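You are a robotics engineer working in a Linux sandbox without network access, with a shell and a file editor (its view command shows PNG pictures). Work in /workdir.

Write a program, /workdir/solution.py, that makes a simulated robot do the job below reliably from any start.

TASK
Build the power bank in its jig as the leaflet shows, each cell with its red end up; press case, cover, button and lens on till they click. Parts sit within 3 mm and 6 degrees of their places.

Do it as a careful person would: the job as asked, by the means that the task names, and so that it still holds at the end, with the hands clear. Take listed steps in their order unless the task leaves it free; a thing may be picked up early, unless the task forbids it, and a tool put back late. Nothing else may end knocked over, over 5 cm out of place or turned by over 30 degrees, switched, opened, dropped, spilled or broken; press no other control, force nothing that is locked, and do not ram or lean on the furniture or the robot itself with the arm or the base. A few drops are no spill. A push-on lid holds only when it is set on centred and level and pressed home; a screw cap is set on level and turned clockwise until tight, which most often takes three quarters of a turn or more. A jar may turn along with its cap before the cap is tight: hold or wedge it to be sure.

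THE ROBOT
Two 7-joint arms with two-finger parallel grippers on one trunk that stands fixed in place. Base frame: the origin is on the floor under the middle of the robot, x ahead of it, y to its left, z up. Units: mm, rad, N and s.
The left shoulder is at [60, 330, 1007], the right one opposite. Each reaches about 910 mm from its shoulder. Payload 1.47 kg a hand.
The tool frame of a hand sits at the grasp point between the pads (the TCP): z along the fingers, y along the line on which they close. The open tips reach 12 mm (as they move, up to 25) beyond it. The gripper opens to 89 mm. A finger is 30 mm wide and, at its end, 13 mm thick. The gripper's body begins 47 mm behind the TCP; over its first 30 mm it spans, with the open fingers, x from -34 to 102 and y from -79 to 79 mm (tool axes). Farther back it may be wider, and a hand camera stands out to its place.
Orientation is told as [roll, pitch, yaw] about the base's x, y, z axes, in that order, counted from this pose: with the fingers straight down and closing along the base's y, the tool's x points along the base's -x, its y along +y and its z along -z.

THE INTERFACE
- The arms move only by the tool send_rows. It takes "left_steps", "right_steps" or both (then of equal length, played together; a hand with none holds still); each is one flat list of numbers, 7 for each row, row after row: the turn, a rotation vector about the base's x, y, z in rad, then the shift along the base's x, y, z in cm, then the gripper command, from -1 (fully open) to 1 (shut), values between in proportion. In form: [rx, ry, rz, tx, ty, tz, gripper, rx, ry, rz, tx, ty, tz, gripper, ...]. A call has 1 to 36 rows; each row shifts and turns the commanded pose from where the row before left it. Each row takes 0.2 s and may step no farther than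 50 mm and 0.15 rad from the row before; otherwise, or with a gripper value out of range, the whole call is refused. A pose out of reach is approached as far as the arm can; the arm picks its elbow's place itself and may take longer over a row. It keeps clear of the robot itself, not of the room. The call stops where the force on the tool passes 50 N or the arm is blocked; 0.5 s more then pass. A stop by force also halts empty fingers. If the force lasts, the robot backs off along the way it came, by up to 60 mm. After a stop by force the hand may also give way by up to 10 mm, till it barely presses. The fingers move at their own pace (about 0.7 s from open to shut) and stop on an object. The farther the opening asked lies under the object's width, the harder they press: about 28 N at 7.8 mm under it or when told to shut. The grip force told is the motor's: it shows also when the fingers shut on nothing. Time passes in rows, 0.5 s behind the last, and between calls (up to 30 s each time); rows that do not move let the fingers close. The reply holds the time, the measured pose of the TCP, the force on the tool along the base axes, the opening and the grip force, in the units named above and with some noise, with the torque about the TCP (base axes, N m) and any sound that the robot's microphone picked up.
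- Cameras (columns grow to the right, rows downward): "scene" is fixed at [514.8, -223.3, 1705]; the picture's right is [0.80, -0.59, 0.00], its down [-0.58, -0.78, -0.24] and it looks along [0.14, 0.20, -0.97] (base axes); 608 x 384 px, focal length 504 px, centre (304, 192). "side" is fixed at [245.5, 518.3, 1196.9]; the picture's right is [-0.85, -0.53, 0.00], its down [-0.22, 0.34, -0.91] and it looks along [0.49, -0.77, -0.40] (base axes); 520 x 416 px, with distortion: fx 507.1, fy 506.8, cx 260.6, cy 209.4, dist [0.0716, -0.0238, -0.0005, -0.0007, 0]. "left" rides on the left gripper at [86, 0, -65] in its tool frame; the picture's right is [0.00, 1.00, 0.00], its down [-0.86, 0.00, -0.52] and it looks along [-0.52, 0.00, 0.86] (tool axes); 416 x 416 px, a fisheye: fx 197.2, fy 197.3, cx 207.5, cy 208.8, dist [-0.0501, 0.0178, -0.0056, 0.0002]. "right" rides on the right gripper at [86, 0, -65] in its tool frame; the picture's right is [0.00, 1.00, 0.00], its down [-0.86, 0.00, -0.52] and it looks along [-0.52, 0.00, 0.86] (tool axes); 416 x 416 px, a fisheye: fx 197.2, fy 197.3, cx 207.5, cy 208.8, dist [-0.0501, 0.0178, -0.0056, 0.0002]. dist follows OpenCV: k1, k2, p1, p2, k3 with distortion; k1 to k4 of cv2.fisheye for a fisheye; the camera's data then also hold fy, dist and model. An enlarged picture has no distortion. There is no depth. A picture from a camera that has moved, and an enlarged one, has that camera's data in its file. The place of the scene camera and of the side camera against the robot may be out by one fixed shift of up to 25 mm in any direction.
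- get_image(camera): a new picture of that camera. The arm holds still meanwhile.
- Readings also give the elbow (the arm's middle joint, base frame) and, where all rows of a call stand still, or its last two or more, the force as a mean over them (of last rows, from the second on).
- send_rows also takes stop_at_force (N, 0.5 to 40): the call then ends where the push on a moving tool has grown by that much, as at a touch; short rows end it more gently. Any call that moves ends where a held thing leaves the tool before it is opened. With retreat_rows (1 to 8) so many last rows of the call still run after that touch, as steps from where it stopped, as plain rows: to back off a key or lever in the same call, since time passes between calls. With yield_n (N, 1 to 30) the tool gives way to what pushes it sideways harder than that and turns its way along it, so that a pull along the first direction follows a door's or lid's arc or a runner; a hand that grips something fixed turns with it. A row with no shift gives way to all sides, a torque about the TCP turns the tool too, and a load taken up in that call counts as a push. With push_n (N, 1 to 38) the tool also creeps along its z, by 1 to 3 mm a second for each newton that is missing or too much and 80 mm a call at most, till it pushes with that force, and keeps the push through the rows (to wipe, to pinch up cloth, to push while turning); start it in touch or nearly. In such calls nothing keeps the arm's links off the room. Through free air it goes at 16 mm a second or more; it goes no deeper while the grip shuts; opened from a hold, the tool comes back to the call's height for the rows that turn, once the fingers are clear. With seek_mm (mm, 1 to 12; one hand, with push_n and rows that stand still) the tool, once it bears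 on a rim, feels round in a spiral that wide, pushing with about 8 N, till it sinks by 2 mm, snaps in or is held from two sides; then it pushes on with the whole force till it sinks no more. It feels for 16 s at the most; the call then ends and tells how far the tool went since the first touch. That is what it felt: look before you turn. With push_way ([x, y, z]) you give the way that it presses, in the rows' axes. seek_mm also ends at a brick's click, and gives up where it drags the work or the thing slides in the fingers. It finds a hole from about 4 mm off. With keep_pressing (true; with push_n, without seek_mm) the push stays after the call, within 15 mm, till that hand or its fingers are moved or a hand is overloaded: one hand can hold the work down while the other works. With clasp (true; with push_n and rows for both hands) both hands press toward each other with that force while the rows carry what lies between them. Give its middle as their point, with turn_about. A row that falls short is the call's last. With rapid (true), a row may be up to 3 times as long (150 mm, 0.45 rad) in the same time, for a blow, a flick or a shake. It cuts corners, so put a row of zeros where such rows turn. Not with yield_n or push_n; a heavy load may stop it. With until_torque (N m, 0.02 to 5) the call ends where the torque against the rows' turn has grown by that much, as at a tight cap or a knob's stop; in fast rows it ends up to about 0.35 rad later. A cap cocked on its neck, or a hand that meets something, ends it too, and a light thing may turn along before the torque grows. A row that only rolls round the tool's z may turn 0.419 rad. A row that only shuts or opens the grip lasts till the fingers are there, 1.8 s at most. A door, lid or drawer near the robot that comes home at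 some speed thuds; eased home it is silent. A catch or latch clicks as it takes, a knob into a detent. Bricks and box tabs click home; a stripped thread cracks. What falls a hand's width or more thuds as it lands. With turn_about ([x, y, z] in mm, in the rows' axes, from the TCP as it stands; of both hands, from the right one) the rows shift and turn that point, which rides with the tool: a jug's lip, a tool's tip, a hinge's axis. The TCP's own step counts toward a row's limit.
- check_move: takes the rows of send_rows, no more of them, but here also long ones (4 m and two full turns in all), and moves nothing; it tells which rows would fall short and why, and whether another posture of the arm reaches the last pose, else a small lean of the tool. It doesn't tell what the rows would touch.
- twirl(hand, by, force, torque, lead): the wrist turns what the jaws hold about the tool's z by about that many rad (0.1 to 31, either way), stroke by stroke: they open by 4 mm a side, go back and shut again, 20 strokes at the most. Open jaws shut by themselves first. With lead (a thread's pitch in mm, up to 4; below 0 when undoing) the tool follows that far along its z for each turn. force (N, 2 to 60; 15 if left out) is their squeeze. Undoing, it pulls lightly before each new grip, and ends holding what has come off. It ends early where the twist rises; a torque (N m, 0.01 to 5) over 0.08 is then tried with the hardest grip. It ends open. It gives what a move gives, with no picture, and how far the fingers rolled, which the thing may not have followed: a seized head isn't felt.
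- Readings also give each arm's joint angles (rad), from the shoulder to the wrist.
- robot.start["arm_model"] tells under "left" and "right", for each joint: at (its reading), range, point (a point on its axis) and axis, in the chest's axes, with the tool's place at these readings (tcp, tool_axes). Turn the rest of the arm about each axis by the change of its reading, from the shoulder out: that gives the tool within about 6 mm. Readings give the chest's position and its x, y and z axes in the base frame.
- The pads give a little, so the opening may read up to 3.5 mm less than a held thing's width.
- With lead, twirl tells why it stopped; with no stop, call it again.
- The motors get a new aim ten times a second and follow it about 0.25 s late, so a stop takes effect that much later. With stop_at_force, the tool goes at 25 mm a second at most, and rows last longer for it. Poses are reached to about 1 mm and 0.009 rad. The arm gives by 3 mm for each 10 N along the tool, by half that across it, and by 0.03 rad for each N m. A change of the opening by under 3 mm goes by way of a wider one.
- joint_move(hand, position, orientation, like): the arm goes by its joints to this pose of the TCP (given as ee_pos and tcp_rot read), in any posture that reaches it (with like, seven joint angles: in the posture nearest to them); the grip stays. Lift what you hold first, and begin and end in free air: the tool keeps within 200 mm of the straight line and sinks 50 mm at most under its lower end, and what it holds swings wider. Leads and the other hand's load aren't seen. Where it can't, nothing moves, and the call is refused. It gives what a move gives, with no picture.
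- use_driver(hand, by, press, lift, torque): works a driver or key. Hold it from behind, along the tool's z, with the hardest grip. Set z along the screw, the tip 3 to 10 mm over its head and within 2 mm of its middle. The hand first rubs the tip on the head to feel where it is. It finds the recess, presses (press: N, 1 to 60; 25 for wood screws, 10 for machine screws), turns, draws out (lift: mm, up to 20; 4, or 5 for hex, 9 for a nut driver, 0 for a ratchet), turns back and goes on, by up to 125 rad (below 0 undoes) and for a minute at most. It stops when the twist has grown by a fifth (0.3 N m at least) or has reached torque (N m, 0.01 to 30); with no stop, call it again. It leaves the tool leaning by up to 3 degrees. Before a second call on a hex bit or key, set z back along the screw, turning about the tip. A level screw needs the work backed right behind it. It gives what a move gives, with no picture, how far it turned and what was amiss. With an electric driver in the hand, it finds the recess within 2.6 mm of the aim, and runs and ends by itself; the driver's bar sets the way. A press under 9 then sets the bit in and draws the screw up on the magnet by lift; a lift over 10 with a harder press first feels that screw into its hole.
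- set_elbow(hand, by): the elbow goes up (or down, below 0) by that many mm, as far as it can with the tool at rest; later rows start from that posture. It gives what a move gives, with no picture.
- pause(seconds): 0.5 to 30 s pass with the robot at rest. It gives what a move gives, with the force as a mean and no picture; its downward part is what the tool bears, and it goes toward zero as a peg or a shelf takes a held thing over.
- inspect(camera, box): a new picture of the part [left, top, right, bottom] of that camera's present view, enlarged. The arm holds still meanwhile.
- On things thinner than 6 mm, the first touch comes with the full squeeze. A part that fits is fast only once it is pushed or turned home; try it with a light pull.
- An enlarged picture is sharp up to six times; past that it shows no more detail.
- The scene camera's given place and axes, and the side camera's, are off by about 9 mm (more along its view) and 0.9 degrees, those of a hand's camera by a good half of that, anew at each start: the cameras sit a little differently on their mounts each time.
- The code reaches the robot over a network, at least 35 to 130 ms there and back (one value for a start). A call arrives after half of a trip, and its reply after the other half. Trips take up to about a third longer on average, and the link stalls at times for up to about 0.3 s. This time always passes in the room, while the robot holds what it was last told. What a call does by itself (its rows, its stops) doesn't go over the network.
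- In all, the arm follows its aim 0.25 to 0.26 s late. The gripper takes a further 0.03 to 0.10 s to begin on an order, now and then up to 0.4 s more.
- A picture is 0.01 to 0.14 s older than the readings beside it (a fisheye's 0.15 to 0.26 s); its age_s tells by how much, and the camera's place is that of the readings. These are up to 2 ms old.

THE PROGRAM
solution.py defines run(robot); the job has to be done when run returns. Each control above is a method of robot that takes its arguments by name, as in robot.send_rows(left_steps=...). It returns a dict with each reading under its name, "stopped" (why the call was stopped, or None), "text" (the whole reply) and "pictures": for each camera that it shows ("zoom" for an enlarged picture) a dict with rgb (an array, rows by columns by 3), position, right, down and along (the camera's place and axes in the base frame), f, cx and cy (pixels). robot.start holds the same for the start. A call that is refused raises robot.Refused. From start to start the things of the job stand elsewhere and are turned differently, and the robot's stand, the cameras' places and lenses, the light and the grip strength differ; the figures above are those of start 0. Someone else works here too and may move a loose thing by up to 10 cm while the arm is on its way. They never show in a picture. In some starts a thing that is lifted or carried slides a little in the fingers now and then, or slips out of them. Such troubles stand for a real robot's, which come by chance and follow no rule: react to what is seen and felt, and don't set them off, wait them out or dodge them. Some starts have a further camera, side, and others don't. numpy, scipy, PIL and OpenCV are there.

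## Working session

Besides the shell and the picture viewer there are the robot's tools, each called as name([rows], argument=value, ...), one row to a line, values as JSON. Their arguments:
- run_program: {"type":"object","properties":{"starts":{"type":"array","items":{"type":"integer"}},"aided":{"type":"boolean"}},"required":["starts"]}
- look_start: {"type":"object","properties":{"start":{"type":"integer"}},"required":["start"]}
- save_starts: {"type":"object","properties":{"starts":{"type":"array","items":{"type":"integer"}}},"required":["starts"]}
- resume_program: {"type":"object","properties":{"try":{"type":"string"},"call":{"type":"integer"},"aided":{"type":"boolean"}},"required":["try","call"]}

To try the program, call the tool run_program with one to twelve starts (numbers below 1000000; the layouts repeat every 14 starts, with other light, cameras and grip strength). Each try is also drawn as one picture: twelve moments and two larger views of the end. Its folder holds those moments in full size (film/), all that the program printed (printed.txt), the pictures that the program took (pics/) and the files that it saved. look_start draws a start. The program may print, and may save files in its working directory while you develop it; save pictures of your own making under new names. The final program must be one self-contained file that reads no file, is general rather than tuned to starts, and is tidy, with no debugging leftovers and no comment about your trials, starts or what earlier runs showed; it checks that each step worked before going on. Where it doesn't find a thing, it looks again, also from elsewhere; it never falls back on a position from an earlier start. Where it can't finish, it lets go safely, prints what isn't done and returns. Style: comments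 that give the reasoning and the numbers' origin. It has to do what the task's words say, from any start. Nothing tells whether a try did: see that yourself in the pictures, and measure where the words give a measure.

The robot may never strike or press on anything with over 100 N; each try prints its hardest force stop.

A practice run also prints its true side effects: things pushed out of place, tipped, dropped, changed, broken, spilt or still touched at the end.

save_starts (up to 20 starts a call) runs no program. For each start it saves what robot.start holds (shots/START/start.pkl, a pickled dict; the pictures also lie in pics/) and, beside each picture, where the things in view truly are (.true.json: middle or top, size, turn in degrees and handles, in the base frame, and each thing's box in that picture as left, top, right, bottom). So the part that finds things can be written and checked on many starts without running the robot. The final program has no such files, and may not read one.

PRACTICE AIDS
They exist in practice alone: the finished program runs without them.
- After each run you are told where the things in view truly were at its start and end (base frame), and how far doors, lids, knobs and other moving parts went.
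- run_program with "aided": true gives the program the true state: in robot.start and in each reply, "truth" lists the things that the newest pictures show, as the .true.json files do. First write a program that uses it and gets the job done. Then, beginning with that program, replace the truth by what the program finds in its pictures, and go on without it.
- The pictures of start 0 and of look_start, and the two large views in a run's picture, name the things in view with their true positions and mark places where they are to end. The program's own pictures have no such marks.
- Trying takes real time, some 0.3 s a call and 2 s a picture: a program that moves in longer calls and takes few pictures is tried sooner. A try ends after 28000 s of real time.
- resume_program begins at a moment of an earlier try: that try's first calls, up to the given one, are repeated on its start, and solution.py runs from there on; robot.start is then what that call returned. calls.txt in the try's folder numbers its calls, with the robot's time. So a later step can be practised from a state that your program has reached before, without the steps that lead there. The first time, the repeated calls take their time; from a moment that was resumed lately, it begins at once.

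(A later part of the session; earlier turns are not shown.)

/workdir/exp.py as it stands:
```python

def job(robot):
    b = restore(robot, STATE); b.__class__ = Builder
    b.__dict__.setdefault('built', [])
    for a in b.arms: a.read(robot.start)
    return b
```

```bash
cd /workdir; for s in 2 9 11 14 17; do echo "#### $s"; grep -n -B4 -A12 "left the tool; the commanded pose is now the measured one; trying" runs/027_start$s/log.txt | grep -v "^[0-9]*-   at" | cut -c1-170; done
```

```text
#### 2
103-== 14 orange case  call 390 t 633 view 73
104-  plan right cost 50 w 3.2 depth 13 tilt 10 815.51 -297.84 811.43|r-0.0 p0.0 y97.0
105-  closed 3.0 25.4 [-1.   0.4  0. ] off [-1.29 -0.85  0.17]
106-   [call 403 t=651.4 send_rows] stopped in row 8 (right hand): the held thing left the tool; the commanded pose is now the measured one {}
107:the right arm stopped in row 8 (right hand): the held thing left the tool; the commanded pose is now the measured one; trying again
108-  plan right cost 50 w 3.2 depth 13 tilt 10 789.48 -238.63 811.45|r0.0 p-0.1 y93.4
109-the orange case is not where it was seen; trying again
110-  plan right cost 50 w 3.2 depth 13 tilt 10 788.78 -236.66 811.85|r-0.0 p0.0 y93.9
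111-the orange case is not where it was seen; trying again
112-  plan right cost 50 w 3.2 depth 13 tilt 10 788.86 -236.62 811.89|r-0.0 p0.0 y93.8
113-  closed 3.9 25.3 [-0.1  0.7  1.4] off [-0.13  0.41  1.76]
114-  in hand q 0.97 [ 0.12 -0.28  0.59] [-0.47  0.37  0.38] 2.8 25.1
115-  set (0, 0) release 13.0 at [ 0.07 -0.79 12.75] [0.9 1.  0.2] True
116-  check True [-0.12 -0.33  0.37] [ 0.02 -0.05  0.05] z over mat 94.6
118-   [call 457 t=727.8 send_rows] heard: snap {'heard': 'snap'}
119-  press 7 [-0.08  0.03 -0.35] [0.  1.  0.2]
#### 9
73-== 10 black cell spacer  call 283 t 456 view 56
74-  plan left cost 0.0 w 46 depth 7 tilt 0 668.20 54.18 747.92|r-0.0 p-0.0 y92.0
75-  closed 45.7 21.5 [-0.5 -0.5  0. ] off [ 0.43 -1.22  1.24]
76-   [call 297 t=486.2 send_rows] stopped in row 4 (left hand): the held thing left the tool; the commanded pose is now the measured one {}
77:the left arm stopped in row 4 (left hand): the held thing left the tool; the commanded pose is now the measured one; trying again
78-  plan left cost 0.0 w 46 depth 7 tilt 0 670.19 55.24 747.90|r-0.0 p0.1 y92.1
79-  closed 45.5 21.8 [ 0.3 -0.3  0. ] off [-0.71 -0.14 -0.41]
80-  in hand q 0.96 [-0.12  0.9  -0.45] [-0.04  0.13 -0.13] 45.5 22.1
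81-  set (0, 0) release -3.0 at [ 0.87 -0.52 -0.44] [-0.9  0.2  3.8] True
82-  check True [-0.51 -0.56 -0.75] [ 0.03  0.15 -0.17] z over mat 78.6
84-== 11 red contact plate  call 325 t 529 view 62
85-  plan right cost 30 w 86 depth 4.5 tilt 14 675.41 -301.33 744.36|r16.1 p0.6 y88.6
86-the red contact plate is not where it was seen; trying again
87-  plan right cost 30 w 86 depth 4.5 tilt 14 675.49 -301.19 744.49|r16.0 p0.6 y88.6
88-  closed 85.8 10.4 [-0.3 -0.2 -0.1] off [0.31 0.76 0.21]
89-  in hand q 1.00 [ 0.71 -0.58 -0.08] [ 0.62 -0.56  0.52] 85.8 11.0
#### 11
103-== 14 orange case  call 398 t 634 view 74
104-  plan right cost 0.0 w 53 depth 18 tilt 0 754.62 -303.21 811.29|r0.0 p0.0 y90.1
105-  closed 53.0 17.2 [ 0.6  0.7 -0.6] off [0.62 0.68 1.11]
106-   [call 412 t=655.8 send_rows] stopped in row 7 (right hand): the held thing left the tool; the commanded pose is now the measured one {}
107:the right arm stopped in row 7 (right hand): the held thing left the tool; the commanded pose is now the measured one; trying again
108-  plan right cost 0.0 w 53 depth 18 tilt 0 758.49 -303.75 811.39|r-0.0 p0.0 y88.8
109-  closed 52.6 17.4 [-0.9 -0.3  0.6] off [-0.07 -1.62  0.06]
110-  in hand q 0.86 [-0.05 -0.06  0.13] [ 0.16 -0.56  0.1 ] 52.6 17.9
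111-   [call 438 t=703.5 send_rows] heard: snap {'heard': 'snap'}
112-  set (0, 0) release -3.0 at [-0.01  0.59 -1.02] [ 0.4 -0.4  3.1] True
113-  check True [ 0.39  0.16 -1.04] [-0.08 -0.03  0.09] z over mat 93.2
115-== 15 top cover  call 443 t 709 view 82
116-  plan right cost 30.0 w 73.6 depth 2.3 tilt 30 837.89 -242.46 743.59|r0.0 p0.3 y-84.8
117-  closed 73.7 6.8 [-1.4  0.7  4. ] off [ 0.4   2.62 -0.92]
118-  in hand q 0.89 [-2.38  1.03 -0.51] [ 0.25 -0.23 -0.62] 73.7 6.3
119-  set (0, 0) release -3.0 at [0.53 0.05 0.92] [-1.9 -1.7  6.8] True
--
126-== 16 button  call 478 t 762 view 87
127-  plan right cost 35.0 w 12.8 depth 3.0 tilt 35 582.57 -40.62 745.34|r0.0 p-0.0 y-0.0
128-  closed 11.0 9.9 [-1.  -0.2  2.8] off [-0.55  1.37  0.86]
129-   [call 489 t=811.6 send_rows] stopped in row 3 (right hand): the held thing left the tool; the commanded pose is now the measured one {}
130:the right arm stopped in row 3 (right hand): the held thing left the tool; the commanded pose is now the measured one; trying again
131-  plan right cost 40.0 w 12.8 depth 3.0 tilt 40 577.18 -44.84 745.31|r-0.0 p-0.0 y0.0
132-  closed 12.7 14.4 [-0.1  0.5  0.1] off [ 0.08  0.4  -0.52]
133-  in hand q 1.00 [-0.01 -0.6   0.84] [ 0.01 -0.01  0.  ] 12.7 14.1
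134-   [call 519 t=885.0 send_rows] heard: snap {'heard': 'snap'}
135-  set (0, 0) release -3.0 at [0.68 0.3  0.04] [1.3 1.6 1.2] True
136-  check False [0. 0. 0.] [0. 0. 0.] z over mat 101.1
137-  check 2 0 0 [-0.14  0.19 -0.18] [-0.  0.  0.]
138-== 17 lens  call 530 t 900 view 98
139-  plan right cost 5.0 w 18 depth 4.0 tilt 5 623.70 -248.40 746.15|r0.0 p0.0 y0.0
140-  closed 14.0 3.3 [-0.9 -0.2  3.6] off [ 0.74 -0.    1.76]
141-the fingers did not get the lens; trying again
142-  plan right cost 5.0 w 18 depth 4.0 tilt 5 624.02 -248.68 746.15|r0.0 p0.0 y-0.0
#### 14
45-== 6 cell  call 200 t 346 view 40
46-  plan right cost 0.0 w 18.3 depth 9 tilt 0 715.13 -207.51 805.71|r0.0 p0.0 y0.0
47-  closed 17.6 16.4 [0.1 0.2 0.3] off [-0.14 -0.48 -0.73]
48-   [call 210 t=366.0 send_rows] heard: thud / stopped in row 12 (right hand): the held thing left the tool; the commanded pose is now the measured one {'heard': 'thud'
49:the right arm stopped in row 12 (right hand): the held thing left the tool; the commanded pose is now the measured one; trying again
50-  check False [0. 0. 0.] [0. 0. 0.] z over mat 78.6
51-  check 2 22 25 [ 18.41 -11.87  20.18] [0. 0. 0.]
52-  plan right cost 0.0 w 18.3 depth 9 tilt 0 599.75 -98.23 836.11|r0.0 p0.0 y0.2
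53-  closed 11.4 0.0 [ 1.  -0.4  0.4] off [-0.45  0.13 -0.  ]
54-the fingers did not get the cell; trying again
55-  check False [0. 0. 0.] [0. 0. 0.] z over mat 78.6
56-the cell is not on the work; looking for it
57-Stopped: not found: cell. Not done: cell, black cell spacer, red contact plate, insulating plate, power board, orange case, top cover, button, lens.
#### 17
17-== 2 cell  call 113 t 217 view 27
18-  plan right cost 0.0 w 18.3 depth 9 tilt 0 682.24 -185.15 805.82|r0.0 p0.0 y0.0
19-  closed 17.8 19.5 [ 0.7  0.5 -0.5] off [-0.15 -0.17  0.94]
20-   [call 121 t=232.0 send_rows] stopped in row 6 (right hand): the held thing left the tool; the commanded pose is now the measured one {}
21:the right arm stopped in row 6 (right hand): the held thing left the tool; the commanded pose is now the measured one; trying again
22-  plan right cost 0.0 w 18.3 depth 9 tilt 0 682.12 -185.82 805.95|r-0.0 p-0.0 y0.0
23-  closed 17.9 18.9 [ 0.7 -0.1  1.4] off [0.16 0.11 0.4 ]
24-  in hand q 1.00 [ 0.   -0.37  0.16] [ 0. -0. -0.] 17.9 19.9
25-  set (0, 0) release 10.0 at [ 0.61 -0.53  9.38] [-0.2  0.3  0.2] True
26-  check True [ 0.2   0.26 -0.03] [-0.  0. -0.] z over mat 78.6
28-== 3 cell  call 150 t 271 view 34
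29-  plan right cost 0.0 w 18.3 depth 9 tilt 0 674.94 -135.72 805.89|r0.0 p0.0 y0.0
30-  closed 18.2 19.0 [-0.1  0.7 -0.3] off [-0.11 -0.75 -0.09]
31-  in hand q 1.00 [-0.   -0.86  0.34] [0.   0.01 0.  ] 18.2 19.0
32-  set (0, 0) release 10.7 at [ 0.05  0.57 11.16] [ 0.  -0.3 -0.1] True
33-  check True [-0.21  0.96  0.08] [-0.  0.  0.] z over mat 78.7
--
115-== 15 top cover  call 426 t 708 view 79
116-  plan right cost 30.0 w 73.6 depth 2.3 tilt 30 825.04 -224.04 743.70|r0.1 p-0.2 y-109.0
117-  closed 73.6 11.1 [-0.4  1.2  0.1] off [-0.32 -0.42 -0.64]
118-   [call 439 t=733.7 send_rows] stopped in row 15 (right hand): the held thing left the tool; the commanded pose is now the measured one {}
119:the right arm stopped in row 15 (right hand): the held thing left the tool; the commanded pose is now the measured one; trying again
120-  check False [0. 0. 0.] [0. 0. 0.] z over mat 96.6
121-the top cover is not on the work; looking for it
122-Stopped: not found: top cover. Not done: top cover, button, lens.
```

```bash
cd /workdir && for s in 2 9 11 14 17; do echo "#### $s"; grep -B3 "left the" runs/027_start$s/moves.txt | sed -e 's/q \[.*\] {/{/' | cut -c1-200;  done
```

```text
#### 2
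399 644.6 right to [ 806.66 -252.33  839.88] err [ 0.34 -0.07  0.72] rot 0.12 w 13.4 F [-0.1  0.2  0.9] str 637 {} 
400 646.9 right to [ 806.79 -252.05  824.83] err [-1.39 -1.15  0.07] rot 0.17 w 13.4 F [0.8 0.4 0.5] str 636 {'pace': 2, 'force': 3.5} 
402 649.4 right to [ 806.42 -252.36  836.85] err [-1.32 -0.64 -1.05] rot 0.19 w 3.0 F [ 0.2  0.9 -0.8] str 636 {'pace': 5} 
403 651.4 right to [587.59 -72.32 921.32] err [ 168.71 -147.28   15.68] rot 6.76 w 0.2 F [0.3 1.8 0.2] str 496 {'pace': 30} stopped in row 8 (right hand): the held thing left the tool; the comma
#### 9
293 479.2 left to [668.06  54.39 782.28] err [ 0.74 -1.19  0.12] rot 0.14 w 55.9 F [-0.5  0.8 -0.1] str 592 {} 
294 480.2 left to [667.76  55.03 782.28] err [ 0.74 -1.03  0.12] rot 0.14 w 55.9 F [-0.2  0.6 -1. ] str 591 {} 
295 483.0 left to [668.37  54.12 764.16] err [ 0.43 -1.22  1.04] rot 0.20 w 55.9 F [-0.6  0.2 -0.5] str 592 {'pace': 2, 'force': 3.5} 
297 486.2 left to [668.48  53.82 776.42] err [ 0.42 -0.52  0.58] rot 0.15 w 39.6 F [-0.2  0.   0.3] str 592 {'pace': 5} stopped in row 4 (left hand): the held thing left the tool; the comman
#### 11
408 648.4 right to [ 754.14 -301.9   835.85] err [ 0.06 -0.5   0.45] rot 0.19 w 63.6 F [ 0.5 -0.4 -0.5] str 623 {} 
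409 651.4 right to [ 754.78 -303.18  815.69] err [0.72 0.68 0.81] rot 0.22 w 63.6 F [-0.8  0.6  0.4] str 621 {'pace': 2, 'force': 3.5} 
411 653.7 right to [ 754.98 -303.    827.91] err [-0.08 -1.1   0.99] rot 0.16 w 53.0 F [-0.2 -0.3 -0.1] str 622 {'pace': 5} 
412 655.8 right to [ 592.95 -117.78  913.08] err [ 139.05 -156.52   18.62] rot 0.54 w 44.5 F [0.4 1.8 1.9] str 520 {'pace': 30} stopped in row 7 (right hand): the held thing left the tool; the comma
--
483 805.1 right to [582.57 -37.74 786.01] err [-0.37  0.24 -0.11] rot 0.17 w 19.8 F [-0.1  0.3  0.5] str 609 {'pace': 5, 'force': 6} 
486 808.0 right to [582.45 -37.77 775.34] err [ 0.05 -0.03  0.46] rot 0.12 w 19.8 F [-0.4 -0.4 -0.6] str 609 {'pace': 3, 'force': 6} 
487 809.4 right to [582.45 -37.77 770.34] err [-0.55  0.47 -0.34] rot 0.17 w 19.8 F [0.6 0.  0.6] str 609 {'pace': 2, 'force': 3.5} 
489 811.6 right to [582.41 -37.74 782.32] err [-0.91  0.64 -7.62] rot 0.01 w 5.7 F [ 0.5  0.5 -0.5] str 609 {'pace': 5} stopped in row 3 (right hand): the held thing left the tool; the comma
#### 14
206 357.6 right to [ 714.91 -206.67  833.49] err [-0.11 -0.23  0.31] rot 0.13 w 30.5 F [ 0.5 -0.2  0.5] str 595 {} 
207 359.7 right to [ 714.54 -207.32  822.33] err [-0.14 -0.58 -0.83] rot 0.18 w 30.1 F [ 0.3  1.  -0.4] str 593 {'pace': 2, 'force': 3.5} 
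209 363.2 right to [ 714.5  -207.47  847.12] err [-0.5   0.17 -0.12] rot 0.14 w 17.6 F [ 0.   0.1 -0.1] str 596 {'pace': 5} 
210 366.0 right to [581.17 -86.91 869.49] err [-1.07  0.71 45.01] rot 0.24 w 11.2 F [ 0.1 -0.2 -1.9] str 511 {'pace': 30} stopped in row 12 (right hand): the held thing left the tool; the comm
#### 17
117 225.2 right to [ 682.05 -185.23  833.26] err [-0.35 -0.27  0.04] rot 0.31 w 30.1 F [0.2 0.6 0. ] str 567 {'pace': 3, 'force': 6} 
118 227.2 right to [ 682.05 -185.23  822.26] err [-0.15 -0.17  0.84] rot 0.31 w 30.1 F [-0.1 -0.7  0.2] str 566 {'pace': 2, 'force': 3.5} 
120 230.3 right to [ 682.01 -185.28  847.48] err [ 0.19 -0.32  0.02] rot 0.23 w 17.8 F [-0.2 -0.2  0. ] str 569 {'pace': 5} 
121 232.0 right to [603.45 -85.95 871.21] err [ 53.55 -67.85  62.19] rot 0.64 w 11.4 F [0.4 1.8 0.1] str 532 {'pace': 30} stopped in row 6 (right hand): the held thing left the tool; the comma
--
435 726.4 right to [ 814.52 -232.28  759.51] err [-0.52  0.08  1.39] rot 0.28 w 81.4 F [-0.8 -0.8 -0.1] str 587 {'pace': 0.8, 'force': 2.5} stopped in row 12 (right hand): the force on the tool change
436 727.4 right to [ 814.51 -232.26  762.33] err [-0.51  0.16 -0.53] rot 0.23 w 81.4 F [-0.1  0.3 -0.1] str 586 {} 
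438 729.8 right to [ 814.51 -232.26  774.33] err [-0.61 -1.14 -0.23] rot 0.27 w 73.6 F [-0.1 -0.3  0.2] str 585 {'pace': 5} 
439 733.7 right to [ 584.82 -129.79  873.32] err [-0.02  1.29  0.48] rot 0.34 w 69.9 F [0.2 0.4 0.5] str 383 {'pace': 30} stopped in row 15 (right hand): the held thing left the tool; the comm
```

```bash
cd /workdir && wc -l src/*.py && cat build.sh bx.sh && ls runs | tail -30
```

```text
   88 src/00_head.py
  124 src/10_parts.py
  220 src/20_vision.py
  114 src/25_gripper.py
  191 src/30_arm.py
  239 src/40_bench.py
  234 src/50_handling.py
  153 src/60_job.py
 1363 total
#!/bin/bash
# build.sh            -> clean solution.py (DEV lines stripped)
# build.sh dev        -> whole job with the dev harness
# build.sh file [pkl] -> library + harness + file (+ STATE blob)
cd /workdir
cat src/*.py | grep -v '# DEV$' > lib.py
if [ -z "$1" ]; then cp lib.py solution.py
elif [ "$1" = dev ]; then cat src/*.py harness.py > solution.py
else cat src/*.py harness.py "$1" > solution.py; fi
if [ -n "$2" ]; then echo "STATE = '$(base64 -w0 $2)'" >> solution.py; fi
python3 -c "import ast;ast.parse(open('solution.py').read());ast.parse(open('lib.py').read())"
#!/bin/bash
cd /workdir; cat exp.py $1 > /tmp/dev_cat.py; ./build.sh /tmp/dev_cat.py $2
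014_start0
015_start0
016_start0
017_start0
018_start0
019_start0
020_start0
021_start0
022_start0
023_start0
024_start0
024_start1
024_start10
024_start3
024_start4
024_start8
025_start1
026_start1
027_start11
027_start12
027_start13
027_start14
027_start15
027_start17
027_start18
027_start2
027_start5
027_start6
027_start7
027_start9
```

```bash
cd /workdir && cat src/00_head.py src/10_parts.py src/20_vision.py
```

```text
"""Builds the eight-cell power bank in its jig.

Lengths are in mm and angles in degrees unless a name says otherwise. A pose is a 4x4 matrix.
A part's frame sits in the middle of its top face, x along its length, z up.
"""
import functools
import itertools
import re

import cv2
import numpy as np
from scipy import fft, ndimage
from scipy.optimize import least_squares
from scipy.spatial.transform import Rotation


class Failure(Exception):
    """A step can't be done."""


class Miss(Failure):
    """An attempt went wrong; another may succeed."""


# ------------------------------------------------------------------------------------ geometry

def pose(position=(0, 0, 0), axes=np.eye(3)):
    T = np.eye(4)
    T[:3, :3], T[:3, 3] = axes, position
    return T


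def shift(x=0.0, y=0.0, z=0.0):
    return pose((x, y, z))


def turn(axis, degrees):
    return pose(axes=Rotation.from_euler(axis, degrees, degrees=True).as_matrix())


def nudge(six):
    """The pose for three shifts and a rotation vector (rad)."""
    return pose(six[:3], Rotation.from_rotvec(six[3:]).as_matrix())


def six_of(T):
    return np.r_[T[:3, 3], Rotation.from_matrix(T[:3, :3]).as_rotvec()]


def inverse(T):
    return pose(-T[:3, :3].T @ T[:3, 3], T[:3, :3].T)


def carry(T, points):
    return np.asarray(points) @ T[:3, :3].T + T[:3, 3]


def yaw_of(T):
    return np.degrees(np.arctan2(T[1, 0] - T[0, 1], T[0, 0] + T[1, 1]))


def tilt_of(T):
    return np.degrees(np.arccos(min(1.0, abs(T[2, 2]))))


def level(x, y, z, yaw=0.0):
    return shift(x, y, z) @ turn('z', yaw)


def wrap(degrees, period=360.0):
    return (degrees + period / 2) % period - period / 2


def norm(v, axis=-1):
    return np.linalg.norm(v, axis=axis)


def unit(v):
    return v / np.maximum(np.linalg.norm(v, axis=-1, keepdims=True), 1e-9)


def gap(A, B):
    return norm(A[:3, 3] - B[:3, 3])


def corners(low, high):
    return np.array(list(itertools.product(*zip(low, high))), float)


# --------------------------------------------------------------------------------------- parts
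# Sizes and colours are those of the product's parts, measured in enlarged hand-camera pictures.

MAT, METAL, DARK = (178, 125, 125), (225, 220, 205), (62, 60, 55)
PITCH = 21.5
CELL_PLACES = [(x * PITCH, y * PITCH) for y in (0.5, -0.5) for x in (-1.5, -0.5, 0.5, 1.5)]


class Patch:
    """A rounded rectangle on a part's top face: a mark of that colour, or a hole if it has none.

    z is the height of its edge over the face. Only a sharp patch serves for exact measuring.
    """

    def __init__(self, at, size, corner=None, colour=None, z=0.0, sharp=True):
        self.at, self.half = np.array(at, float), np.ones(2) * size / 2
        self.corner = min(self.half) if corner is None else corner
        self.colour, self.z, self.sharp = colour, z, sharp

    def distance(self, xy):
        q = abs(xy - self.at) - self.half + self.corner
        return norm(np.maximum(q, 0)) + np.minimum(q.max(-1), 0) - self.corner

    def rim(self):
        """Points on the edge, 1.5 mm apart, and the outward normals there."""
        core = self.half - self.corner
        arc = max(1, round(self.corner * np.pi / 2 / 1.2))
        points, normals = [], []
        for quarter in range(4):
            for angle in (quarter + (np.arange(arc) + 0.5) / arc) * np.pi / 2:
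                normals.append(np.array([np.cos(angle), np.sin(angle)]))
                points.append(np.sign(normals[-1]) * core + self.corner * normals[-1])
            out = np.array([(1, 0), (0, 1), (-1, 0), (0, -1)][quarter], float)
            reach = core @ abs(out[::-1])
            for along in np.linspace(-reach, reach, int(reach / 0.75) + 2)[1:-1]:
                normals.append(out)
                points.append(out * self.half + along * out[::-1])
        return np.c_[self.at + points, np.full(len(points), self.z)], np.c_[normals, np.zeros(len(points))]


class Shape:
    """A part as the cameras see it: a block with marks and holes, the same after `period` degrees.

    face: the size of the coloured face, where a rim in the walls' colour lies round it.
    foot: how far under the face the colour ends where a wall faces the camera; None leaves such edges out.
    depth: of its holes. funnel: width and depth of the chamfer round them. rise: how far pins or ports stand over the face.
    """

    def __init__(self, name, size, corner, colour, patches=(), period=180, face=None, foot=None, wall=None,
                 depth=None, rise=0.0, funnel=None):
        self.name, self.size, self.colour, self.period = name, np.array(size, float), colour, period
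        self.height, self.patches, self.foot, self.rise, self.funnel = size[2], list(patches), foot, rise, funnel
        self.depth, self.round = self.height if depth is None else depth, corner is None
        self.wall = 0.75 * np.array(colour) if wall is None else wall
        self.body = Patch((0, 0), size[:2], corner)
        self.outline = self.body if face is None else Patch((0, 0), face)
        points, normals, outer = [], [], []
        for patch in [self.outline] + [p for p in self.patches if p.sharp]:
            rim, out = patch.rim()
            free = np.ones(len(rim), bool)
            for other in self.patches:
                if other is not patch:
                    free &= other.distance(rim[:, :2]) > 0.8
            points.append(rim[free])
            normals.append(out[free] * (1 if patch is self.outline else -1))  # away from the face
            outer += [patch is self.outline] * free.sum()
        self.points, self.normals, self.outer = np.vstack(points), np.vstack(normals), np.array(outer)
        self.face = self.points - 0.9 * self.normals

    def paint(self, xy, slope):
        """The colours met by rays that cross the top plane at xy and run on by `slope` a mm of depth,
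        and how far each ray passes outside the part."""
        outside = np.min([self.body.distance(xy + slope * depth)
                          for depth in np.linspace(0, self.height, 2 + int(self.height / 8))], axis=0)
        on_face = self.outline.distance(xy) < 0
        rgb = np.where(on_face[..., None], self.colour, np.where(outside[..., None] < 0, self.wall, MAT))
        for patch in self.patches:
            inside = patch.distance(xy) < 0
            if patch.colour is None:
                rgb[inside] = 0.7 * np.array(self.wall)
                rgb[inside & (patch.distance(xy + slope * self.depth) < 0)] = 0.55 * np.array(MAT)
            else:
                rgb[inside] = patch.colour
        return rgb, outside


def contacts(diameter):
    strips = [Patch((0, y * PITCH), (3 * PITCH, 4), 0, METAL, sharp=False) for y in (-0.5, 0.5)]
    return strips + [Patch(at, diameter, colour=METAL, z=0.2) for at in CELL_PLACES]


PIN_HOLES = [Patch((x, 0), 4.85) for x in (-PITCH, PITCH)]
PORTS, BUTTON_PLACE, LENS_PLACE = [(-33, -10), (-12, -10)], (12, -10), (33, 0)

BLUE = Shape('blue contact plate', (87.3, 44.3, 1.6), 2.5, (65, 95, 175), contacts(11.8), foot=0.5)
GREY = Shape('grey cell spacer', (87.9, 45.3, 22), 2.5, (160, 155, 145), [Patch(at, 20.9) for at in CELL_PLACES],
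             funnel=(1.17, 1.85))
BLACK = Shape('black cell spacer', (88.4, 45.4, 11), 2, DARK, [Patch(at, 10.8) for at in CELL_PLACES], depth=3, rise=9)
RED = Shape('red contact plate', (85.8, 42.9, 1.6), 2.5, (215, 58, 48), contacts(8.8) + PIN_HOLES, foot=0.2)
YELLOW = Shape('insulating plate', (85.8, 43, 1.6), 2.5, (222, 192, 100), PIN_HOLES, foot=0.2)
BOARD = Shape('power board', (85.8, 43, 1.6), 2.5, (50, 115, 60), period=360, foot=0.2, rise=7.5, patches=PIN_HOLES + [
    *(Patch(at, (14, 7), 0, (200, 200, 210), sharp=False) for at in PORTS),
    Patch(LENS_PLACE, 6, colour=METAL, sharp=False),
    *(Patch(at, size, 0, DARK, sharp=False)
      for at, size in (((-31, 12), 10), ((-9, 11), 10), ((9, 11), (7, 9)), (BUTTON_PLACE, 6)))])
CASE = Shape('orange case', (95.7, 52.8, 74), 4.5, (225, 95, 35), [Patch((0, 0), (89.5, 46.5), 1.5)], wall=(200, 72, 22))
COVER = Shape('top cover', (95.9, 52.7, 6), 4.5, DARK, period=360, depth=2, patches=[
    *(Patch((x, y - 0.3), (14.5, 7.6), 0.5) for x, y in PORTS), Patch(BUTTON_PLACE, 8.7), Patch(LENS_PLACE, 12.7),
    Patch((-12, 11), (56, 6), 0, (125, 122, 112), sharp=False)])
CELL = Shape('cell', (18.3, 18.3, 0), None, (225, 70, 55), [Patch((0, 0), 7.6, colour=METAL)], period=1,
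             face=14.36, foot=0, wall=(25, 130, 110))
BUTTON = Shape('button', (12.6, 12.6, 5), None, (240, 228, 210), period=1, foot=4.8)
LENS = Shape('lens', (18, 18, 0), None, (245, 228, 175), period=1, face=14.5, foot=0, wall=(200, 190, 175))
JIG = Shape('jig', (123.5, 80.5, 8), 6, (185, 135, 80), foot=8.5, patches=[
    Patch((0, 0), (104, 60), 2, DARK, sharp=False), *(Patch((x, 0), 6.5, colour=METAL, z=0.2) for x in (-56, 56))])
COLLAR = Shape('cell holder', (38, 38, 18), 10, DARK)
BRACKETS = Shape('jig brackets', (109, 66, 20), 0, DARK)

# How high each top lies over the mat at the start. Plates lie on 7 mm ribs, on the mat, or askew on both.
LIES = {JIG: 8.0, BLUE: 7.0, GREY: 22.0, CELL: 68.5, BLACK: 11.0, RED: 7.0, YELLOW: 7.0, BOARD: 5.0, CASE: 73.8,
        COVER: 6.0, BUTTON: 7.5, LENS: 8.3}
PLATES = (BLUE, RED, YELLOW, BOARD)


# -------------------------------------------------------------------------------------- vision

def tones(rgb):
    """Two colour ratios and the brightness, as logarithms: a shadow changes only the last.
    The 15 counts keep the grain of black pixels out of the ratios."""
    log = np.log(np.asarray(rgb, np.float32) + 15)
    return np.stack([log[..., 0] - log[..., 1], log[..., 2] - log[..., 1], log.mean(-1)], -1)


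def likeness(tone, wanted, spread, light):
    """1 for the wanted tone, falling off with `spread` in colour and `light` in brightness.
    Strong colours pale in a shadow, so they get more room."""
    spread = spread * (1 + 1.2 * norm(wanted[:2]))
    off = (tone - wanted) / (spread, spread, light)
    return np.exp(-0.5 * (off ** 2).sum(-1))


class View:
    """An undistorted picture, its camera's pose, and the gripper that may hide a part of it."""

    def __init__(self, picture, tool=None, opening=0.0):
        u, _, vt = np.linalg.svd(np.c_[picture['right'], picture['down'], picture['along']])
        self.camera = pose(picture['position'], u @ vt)
        self.rgb = picture['rgb'].astype(np.float32)
        self.f, self.centre = picture['f'], np.array([picture['cx'], picture['cy']])
        self.tool, self.opening, self.gains = tool, opening, np.ones(3, np.float32)

    def project(self, points):
        local = carry(inverse(self.camera), points)
        return local[..., :2] / np.maximum(local[..., 2:], 1.0) * self.f + self.centre

    def on_plane(self, pixels, z):
        rays = np.c_[(np.reshape(pixels, (-1, 2)) - self.centre) / self.f, np.ones(np.size(pixels) // 2)]
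        rays = rays @ self.camera[:3, :3].T
        return self.camera[:3, 3] + rays * (z - self.camera[2, 3]) / rays[:, 2:]

    def colours(self, pixels):
        """The colours at a 2-D array of pixels."""
        return self.gains * cv2.remap(self.rgb, pixels.astype(np.float32), None, cv2.INTER_LINEAR,
                                      borderMode=cv2.BORDER_REPLICATE)

    def sees(self, points):
        pixels = self.project(points)
        seen = ((pixels > 3) & (pixels < np.array(self.rgb.shape[1::-1]) - 4)).all(-1)
        if self.tool is not None:
            eye = carry(inverse(self.tool), self.camera[:3, 3])
            rays = carry(inverse(self.tool), points) - eye + 1e-9
            for low, high in finger_boxes(self.opening):
                a, b = (low - 1.0 - eye) / rays, (high + 1.0 - eye) / rays
                seen &= np.minimum(a, b).max(-1) > np.minimum(np.maximum(a, b).min(-1), 1.0)
        return seen


def grid(half_x, half_y, step):
    nx, ny = int(half_x / step), int(half_y / step)
    return step * np.stack(np.meshgrid(np.arange(-nx, nx + 1), np.arange(-ny, ny + 1), indexing='ij'), -1)


def match(view, shape, centre, reach, step, yaws=None):
    """Compares the picture with the part as it would look on the mat, its top within `reach` of
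    `centre`. Gives the places tried and, for each, the best score (1 at most) and its yaw."""
    margin = 0.0 if shape is CELL else 4.0  # a cell's end is seldom seen against the mat
    aside, above = (centre - view.camera[:3, 3])[:2], view.camera[2, 3] - centre[2]
    radius = norm(shape.size[:2]) / 2
    stamp = grid(*(np.maximum(radius, (radius * above + abs(aside) * shape.height) / (above + shape.height)) + margin), step)
    slope = (stamp + aside) / above
    pad = np.array(stamp.shape[:2]) // 2
    area = grid(*((int(reach / step) + pad + 0.5) * step), step) + centre[:2]
    points = np.dstack([area, np.full(area.shape[:2], centre[2])])
    weights = np.array([1, 1, 0.6], np.float32)  # brightness counts less, as shadows change it
    blur = 0.5 * step * view.f / norm(centre - view.camera[:3, 3])
    sharp, view.rgb = view.rgb, cv2.GaussianBlur(view.rgb, (0, 0), max(blur, 0.3))
    seen = view.sees(points)[..., None].astype(np.float32)
    picture = tones(view.colours(view.project(points))) * weights * seen
    view.rgb = sharp
    size = [fft.next_fast_len(n, True) for n in area.shape[:2]]
    inner = np.array(area.shape[:2]) - 2 * pad

    def spectrum(a):
        return fft.rfft2(a.astype(np.float32), size, axes=(0, 1))

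    def correlate(product):
        return fft.irfft2(product, size, axes=(0, 1))[:inner[0], :inner[1]]

    seen_f, picture_f, power_f = spectrum(seen), spectrum(picture), spectrum((picture ** 2).sum(-1, keepdims=True))
    best, best_yaw = np.full(inner, -1.0), np.zeros(inner)
    for yaw in np.arange(0, shape.period, 7.5) if yaws is None else yaws:
        axes = turn('z', yaw)[:2, :2]
        rgb, outside = shape.paint(stamp @ axes, slope @ axes)
        mask = (outside < margin)[..., None].astype(np.float32)
        model = tones(cv2.GaussianBlur(rgb.astype(np.float32), (0, 0), 0.6)) * weights
        model = (model - (model * mask).sum((0, 1)) / mask.sum()) * mask
        mask_f, model_f = spectrum(mask).conj(), spectrum(model).conj()
        count = np.maximum(correlate(seen_f * mask_f)[..., 0], 1)
        picture_sum, model_sum = correlate(picture_f * mask_f), correlate(seen_f * model_f)
        both = correlate((picture_f * model_f).sum(-1)) - (picture_sum * model_sum).sum(-1) / count
        spread = correlate(power_f * mask_f)[..., 0] - (picture_sum ** 2).sum(-1) / count
        # Unlike a plain correlation, this also asks for the right amount of contrast, and what is
        # out of sight earns nothing.
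        score = 2 * both / (np.maximum(spread, 0) + (model ** 2).sum())
        best_yaw[score > best] = yaw
        best = np.maximum(best, score)
    return points[pad[0]:pad[0] + inner[0], pad[1]:pad[1] + inner[1]], best, best_yaw


def search(view, shape, centre, reach, yaws=None, count=1):
    """The best `count` (score, pose) for the part. A tall part's looks change with its place in the
    picture, so a wide area is taken in tiles, over which its foot shifts by 10 mm at most."""
    centre = np.array(centre, float)
    step = 1.0 if shape.round else 3.0 if shape is CASE else 2.0
    tiles = int(np.ceil(reach * (shape.height + 1) / (view.camera[2, 3] - centre[2] + shape.height) / 10))
    found = []
    for offset in itertools.product(reach * ((2 * np.arange(tiles) + 1) / tiles - 1), repeat=2):
        points, score, yaw = match(view, shape, centre + (*offset, 0), reach / tiles + step, step, yaws)
        peaks = np.argwhere(score == ndimage.maximum_filter(score, int(10 / step) | 1))
        found += [(score[i, j], level(*points[i, j], yaw[i, j])) for i, j in peaks if score[i, j] > 0.1]
    kept = []
    for score, T in sorted(found, key=lambda item: -item[0]):
        if len(kept) < count and all(gap(T, other) > 12 for _, other in kept):
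            kept.append((score, T))
    return kept


def find_edges(view, shape, T, span):
    """Looks across the part's edges, `span` mm either way, for where its colour ends. Gives the
    model points, the pixels found, the edges' normals in the picture (mm a pixel) and weights."""
    points, normals = shape.points.copy(), shape.normals
    eye = carry(inverse(T), view.camera[:3, 3])
    walled = shape.outer & (((eye - points) * normals).sum(1) > 0)
    points[walled, 2] = -(shape.foot or 0)
    seen = view.sees(carry(T, points + normals)) & view.sees(carry(T, points - normals))
    if shape.foot is None:
        seen &= ~walled
    if seen.sum() < 8:
        return None
    points, normals, walled = points[seen], normals[seen], walled[seen]
    pixels = view.project(carry(T, points))
    along = unit(view.project(carry(T, points + 0.1 * np.cross(normals, (0, 0, 1)))) - pixels)
    across = along[:, ::-1] * (1, -1)
    across *= np.sign(((view.project(carry(T, points + 0.1 * normals)) - pixels) * across).sum(1))[:, None]
    scale = norm(eye - points) / view.f

    # The face's colour in this light, from those of its pixels that may be the part's.
    face = tones(view.colours(view.project(carry(T, shape.face[seen]))[None])[0])
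    own = tones(shape.colour)
    fitting = likeness(face, own, 0.16, 0.9) > 0.3
    if fitting.mean() > 0.15:
        own = np.median(face[fitting], axis=0)

    side = 6  # half pixels on either side of an edge; the pictures blur by about one pixel
    steps = int(span / scale.mean() * 2) + 2 * side
    offsets = np.arange(-steps, steps + 1) / 2
    lines = pixels[:, None] + offsets[:, None] * across[:, None]
    rgb = sum(view.colours(lines + k * along[:, None]) for k in (-1, 0, 1)) / 3
    tone = tones(ndimage.uniform_filter1d(rgb, side - 1, axis=1))
    before, after = np.roll(tone, side // 2 + 1, 1), np.roll(tone, -side // 2 - 1, 1)
    # The jig's wall is much darker than its face, so there only the colour can tell where its foot is.
    shaded = (walled & (shape is JIG))[:, None]
    light = np.where(shaded, 0.12, 0.6)
    contrast = np.hypot(norm((after - before)[..., :2]), light * (after - before)[..., 2])
    response = contrast * np.where(shaded, likeness(before, own, 0.12, 1.5), likeness(before, own, 0.12, 0.5))
    response *= np.exp(-0.5 * (offsets * scale[:, None] / (1.5 * span)) ** 2)
    peak = response[:, 2 * side:-2 * side].argmax(1) + 2 * side
    rows = np.arange(len(points))
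    strength = response[rows, peak]
    for _ in range(2):  # the edge is where the colour is halfway between its two sides
        window = rgb[rows[:, None], peak[:, None] + np.arange(-side, side + 1)]
        first, step = window[:, :2].mean(1), window[:, -2:].mean(1) - window[:, :2].mean(1)
        share = ((window - first[:, None]) * step[:, None]).sum(-1) / ((step ** 2).sum(-1)[:, None] + 1e-6)
        exact = peak + side + 0.5 - np.clip(share, 0, 1).sum(1)
        peak = np.clip(np.round(exact).astype(int), side, 2 * steps - side)
    if shape.funnel:
        # A chamfer shows two edges, either of which may be the stronger; only together are they told apart.
        inner = view.project(carry(T, points + shape.funnel[0] * normals - (0, 0, shape.funnel[1])))
        apart = 2 * np.maximum(((inner - pixels) * across).sum(1), 0)
        fall = -ndimage.gaussian_filter1d(tones(rgb)[..., 2], 1.0, axis=1, order=1)
        second = ndimage.map_coordinates(abs(fall), np.broadcast_arrays(rows[:, None], steps + 2 * offsets + apart[:, None]), order=1)
        both = np.sqrt(np.maximum(fall, 0) * (second + 0.01)) * np.exp(-0.5 * (offsets * scale[:, None] / (1.5 * span)) ** 2)
        peak = both[:, 2 * side:-2 * side].argmax(1) + 2 * side
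        window = both[rows[:, None], peak[:, None] + np.arange(-2, 3)] ** 2 + 1e-12
        hole = ~shape.outer[seen]
        exact[hole] = (peak + window @ np.arange(-2, 3) / window.sum(1))[hole]
        strength[hole] = 6 * both[rows, peak][hole]
    weight = np.clip((strength - 0.05) / 0.12, 0, 1) * np.where(walled, 0.6, 1)
    return points, pixels + (exact - steps)[:, None] / 2 * across, across * scale[:, None], weight


def fit(views, shape, guess, leeway, start=None):
    """Lays the part's edges on those in the pictures. `leeway` tells how far the pose may be from the
    guess: x, y, z (mm) and about x, y, z (degrees), in the part's frame.
    Gives the pose and the share of the edges in sight that were found where it puts them."""
    # A seventh unknown is the part's size in the picture. For a small round part it is left free:
    # glare and blur change it by more than a millimetre of distance does.
    leeway = np.r_[leeway[:3], np.radians(leeway[3:]), 0.1 if shape.round else 1e-5]
    unknowns = np.r_[np.zeros(6) if start is None else six_of(inverse(guess) @ start), 0]
    span, quality = 2.0 if shape.round else 4.0, 0.0
    for width in (span, span, span / 2, 1.0, 1.0):
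        edges = [(view, find_edges(view, shape, guess @ nudge(unknowns[:6]), width)) for view in views]
        edges = [(view, *found) for view, found in edges if found]
        if not edges:
            return guess, 0.0
        weight = np.concatenate([edge[4] for edge in edges])

        def misses(unknowns):
            T, scale = guess @ nudge(unknowns[:6]), (1 + unknowns[6], 1 + unknowns[6], 1)
            return np.concatenate([((view.project(carry(T, points * scale)) - pixels) * across).sum(1)
                                   for view, points, pixels, across, _ in edges])

        for _ in range(4):
            miss = misses(unknowns)
            slopes = np.stack([(misses(unknowns + 1e-4 * row) - miss) / 1e-4 for row in np.eye(7)], 1)
            # Neighbouring points err alike: a picture counts as 30 readings good to 0.15 mm.
            trust = weight / (1 + (miss / (0.35 * width)) ** 2) ** 2 * 30 * len(edges) / len(miss) / 0.15 ** 2
            unknowns -= np.linalg.solve(slopes.T @ (slopes * trust[:, None]) + np.diag(leeway ** -2.0),
                                        slopes.T @ (trust * miss) + unknowns / leeway ** 2)
        pixel = np.concatenate([norm(edge[3]) for edge in edges])
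        quality = np.mean((weight > 0.25) & (abs(misses(unknowns)) < np.maximum(0.5, 0.8 * pixel)))
        quality *= min(1.0, len(weight) / (0.35 * len(shape.points)))
    return guess @ nudge(unknowns[:6]), quality
```

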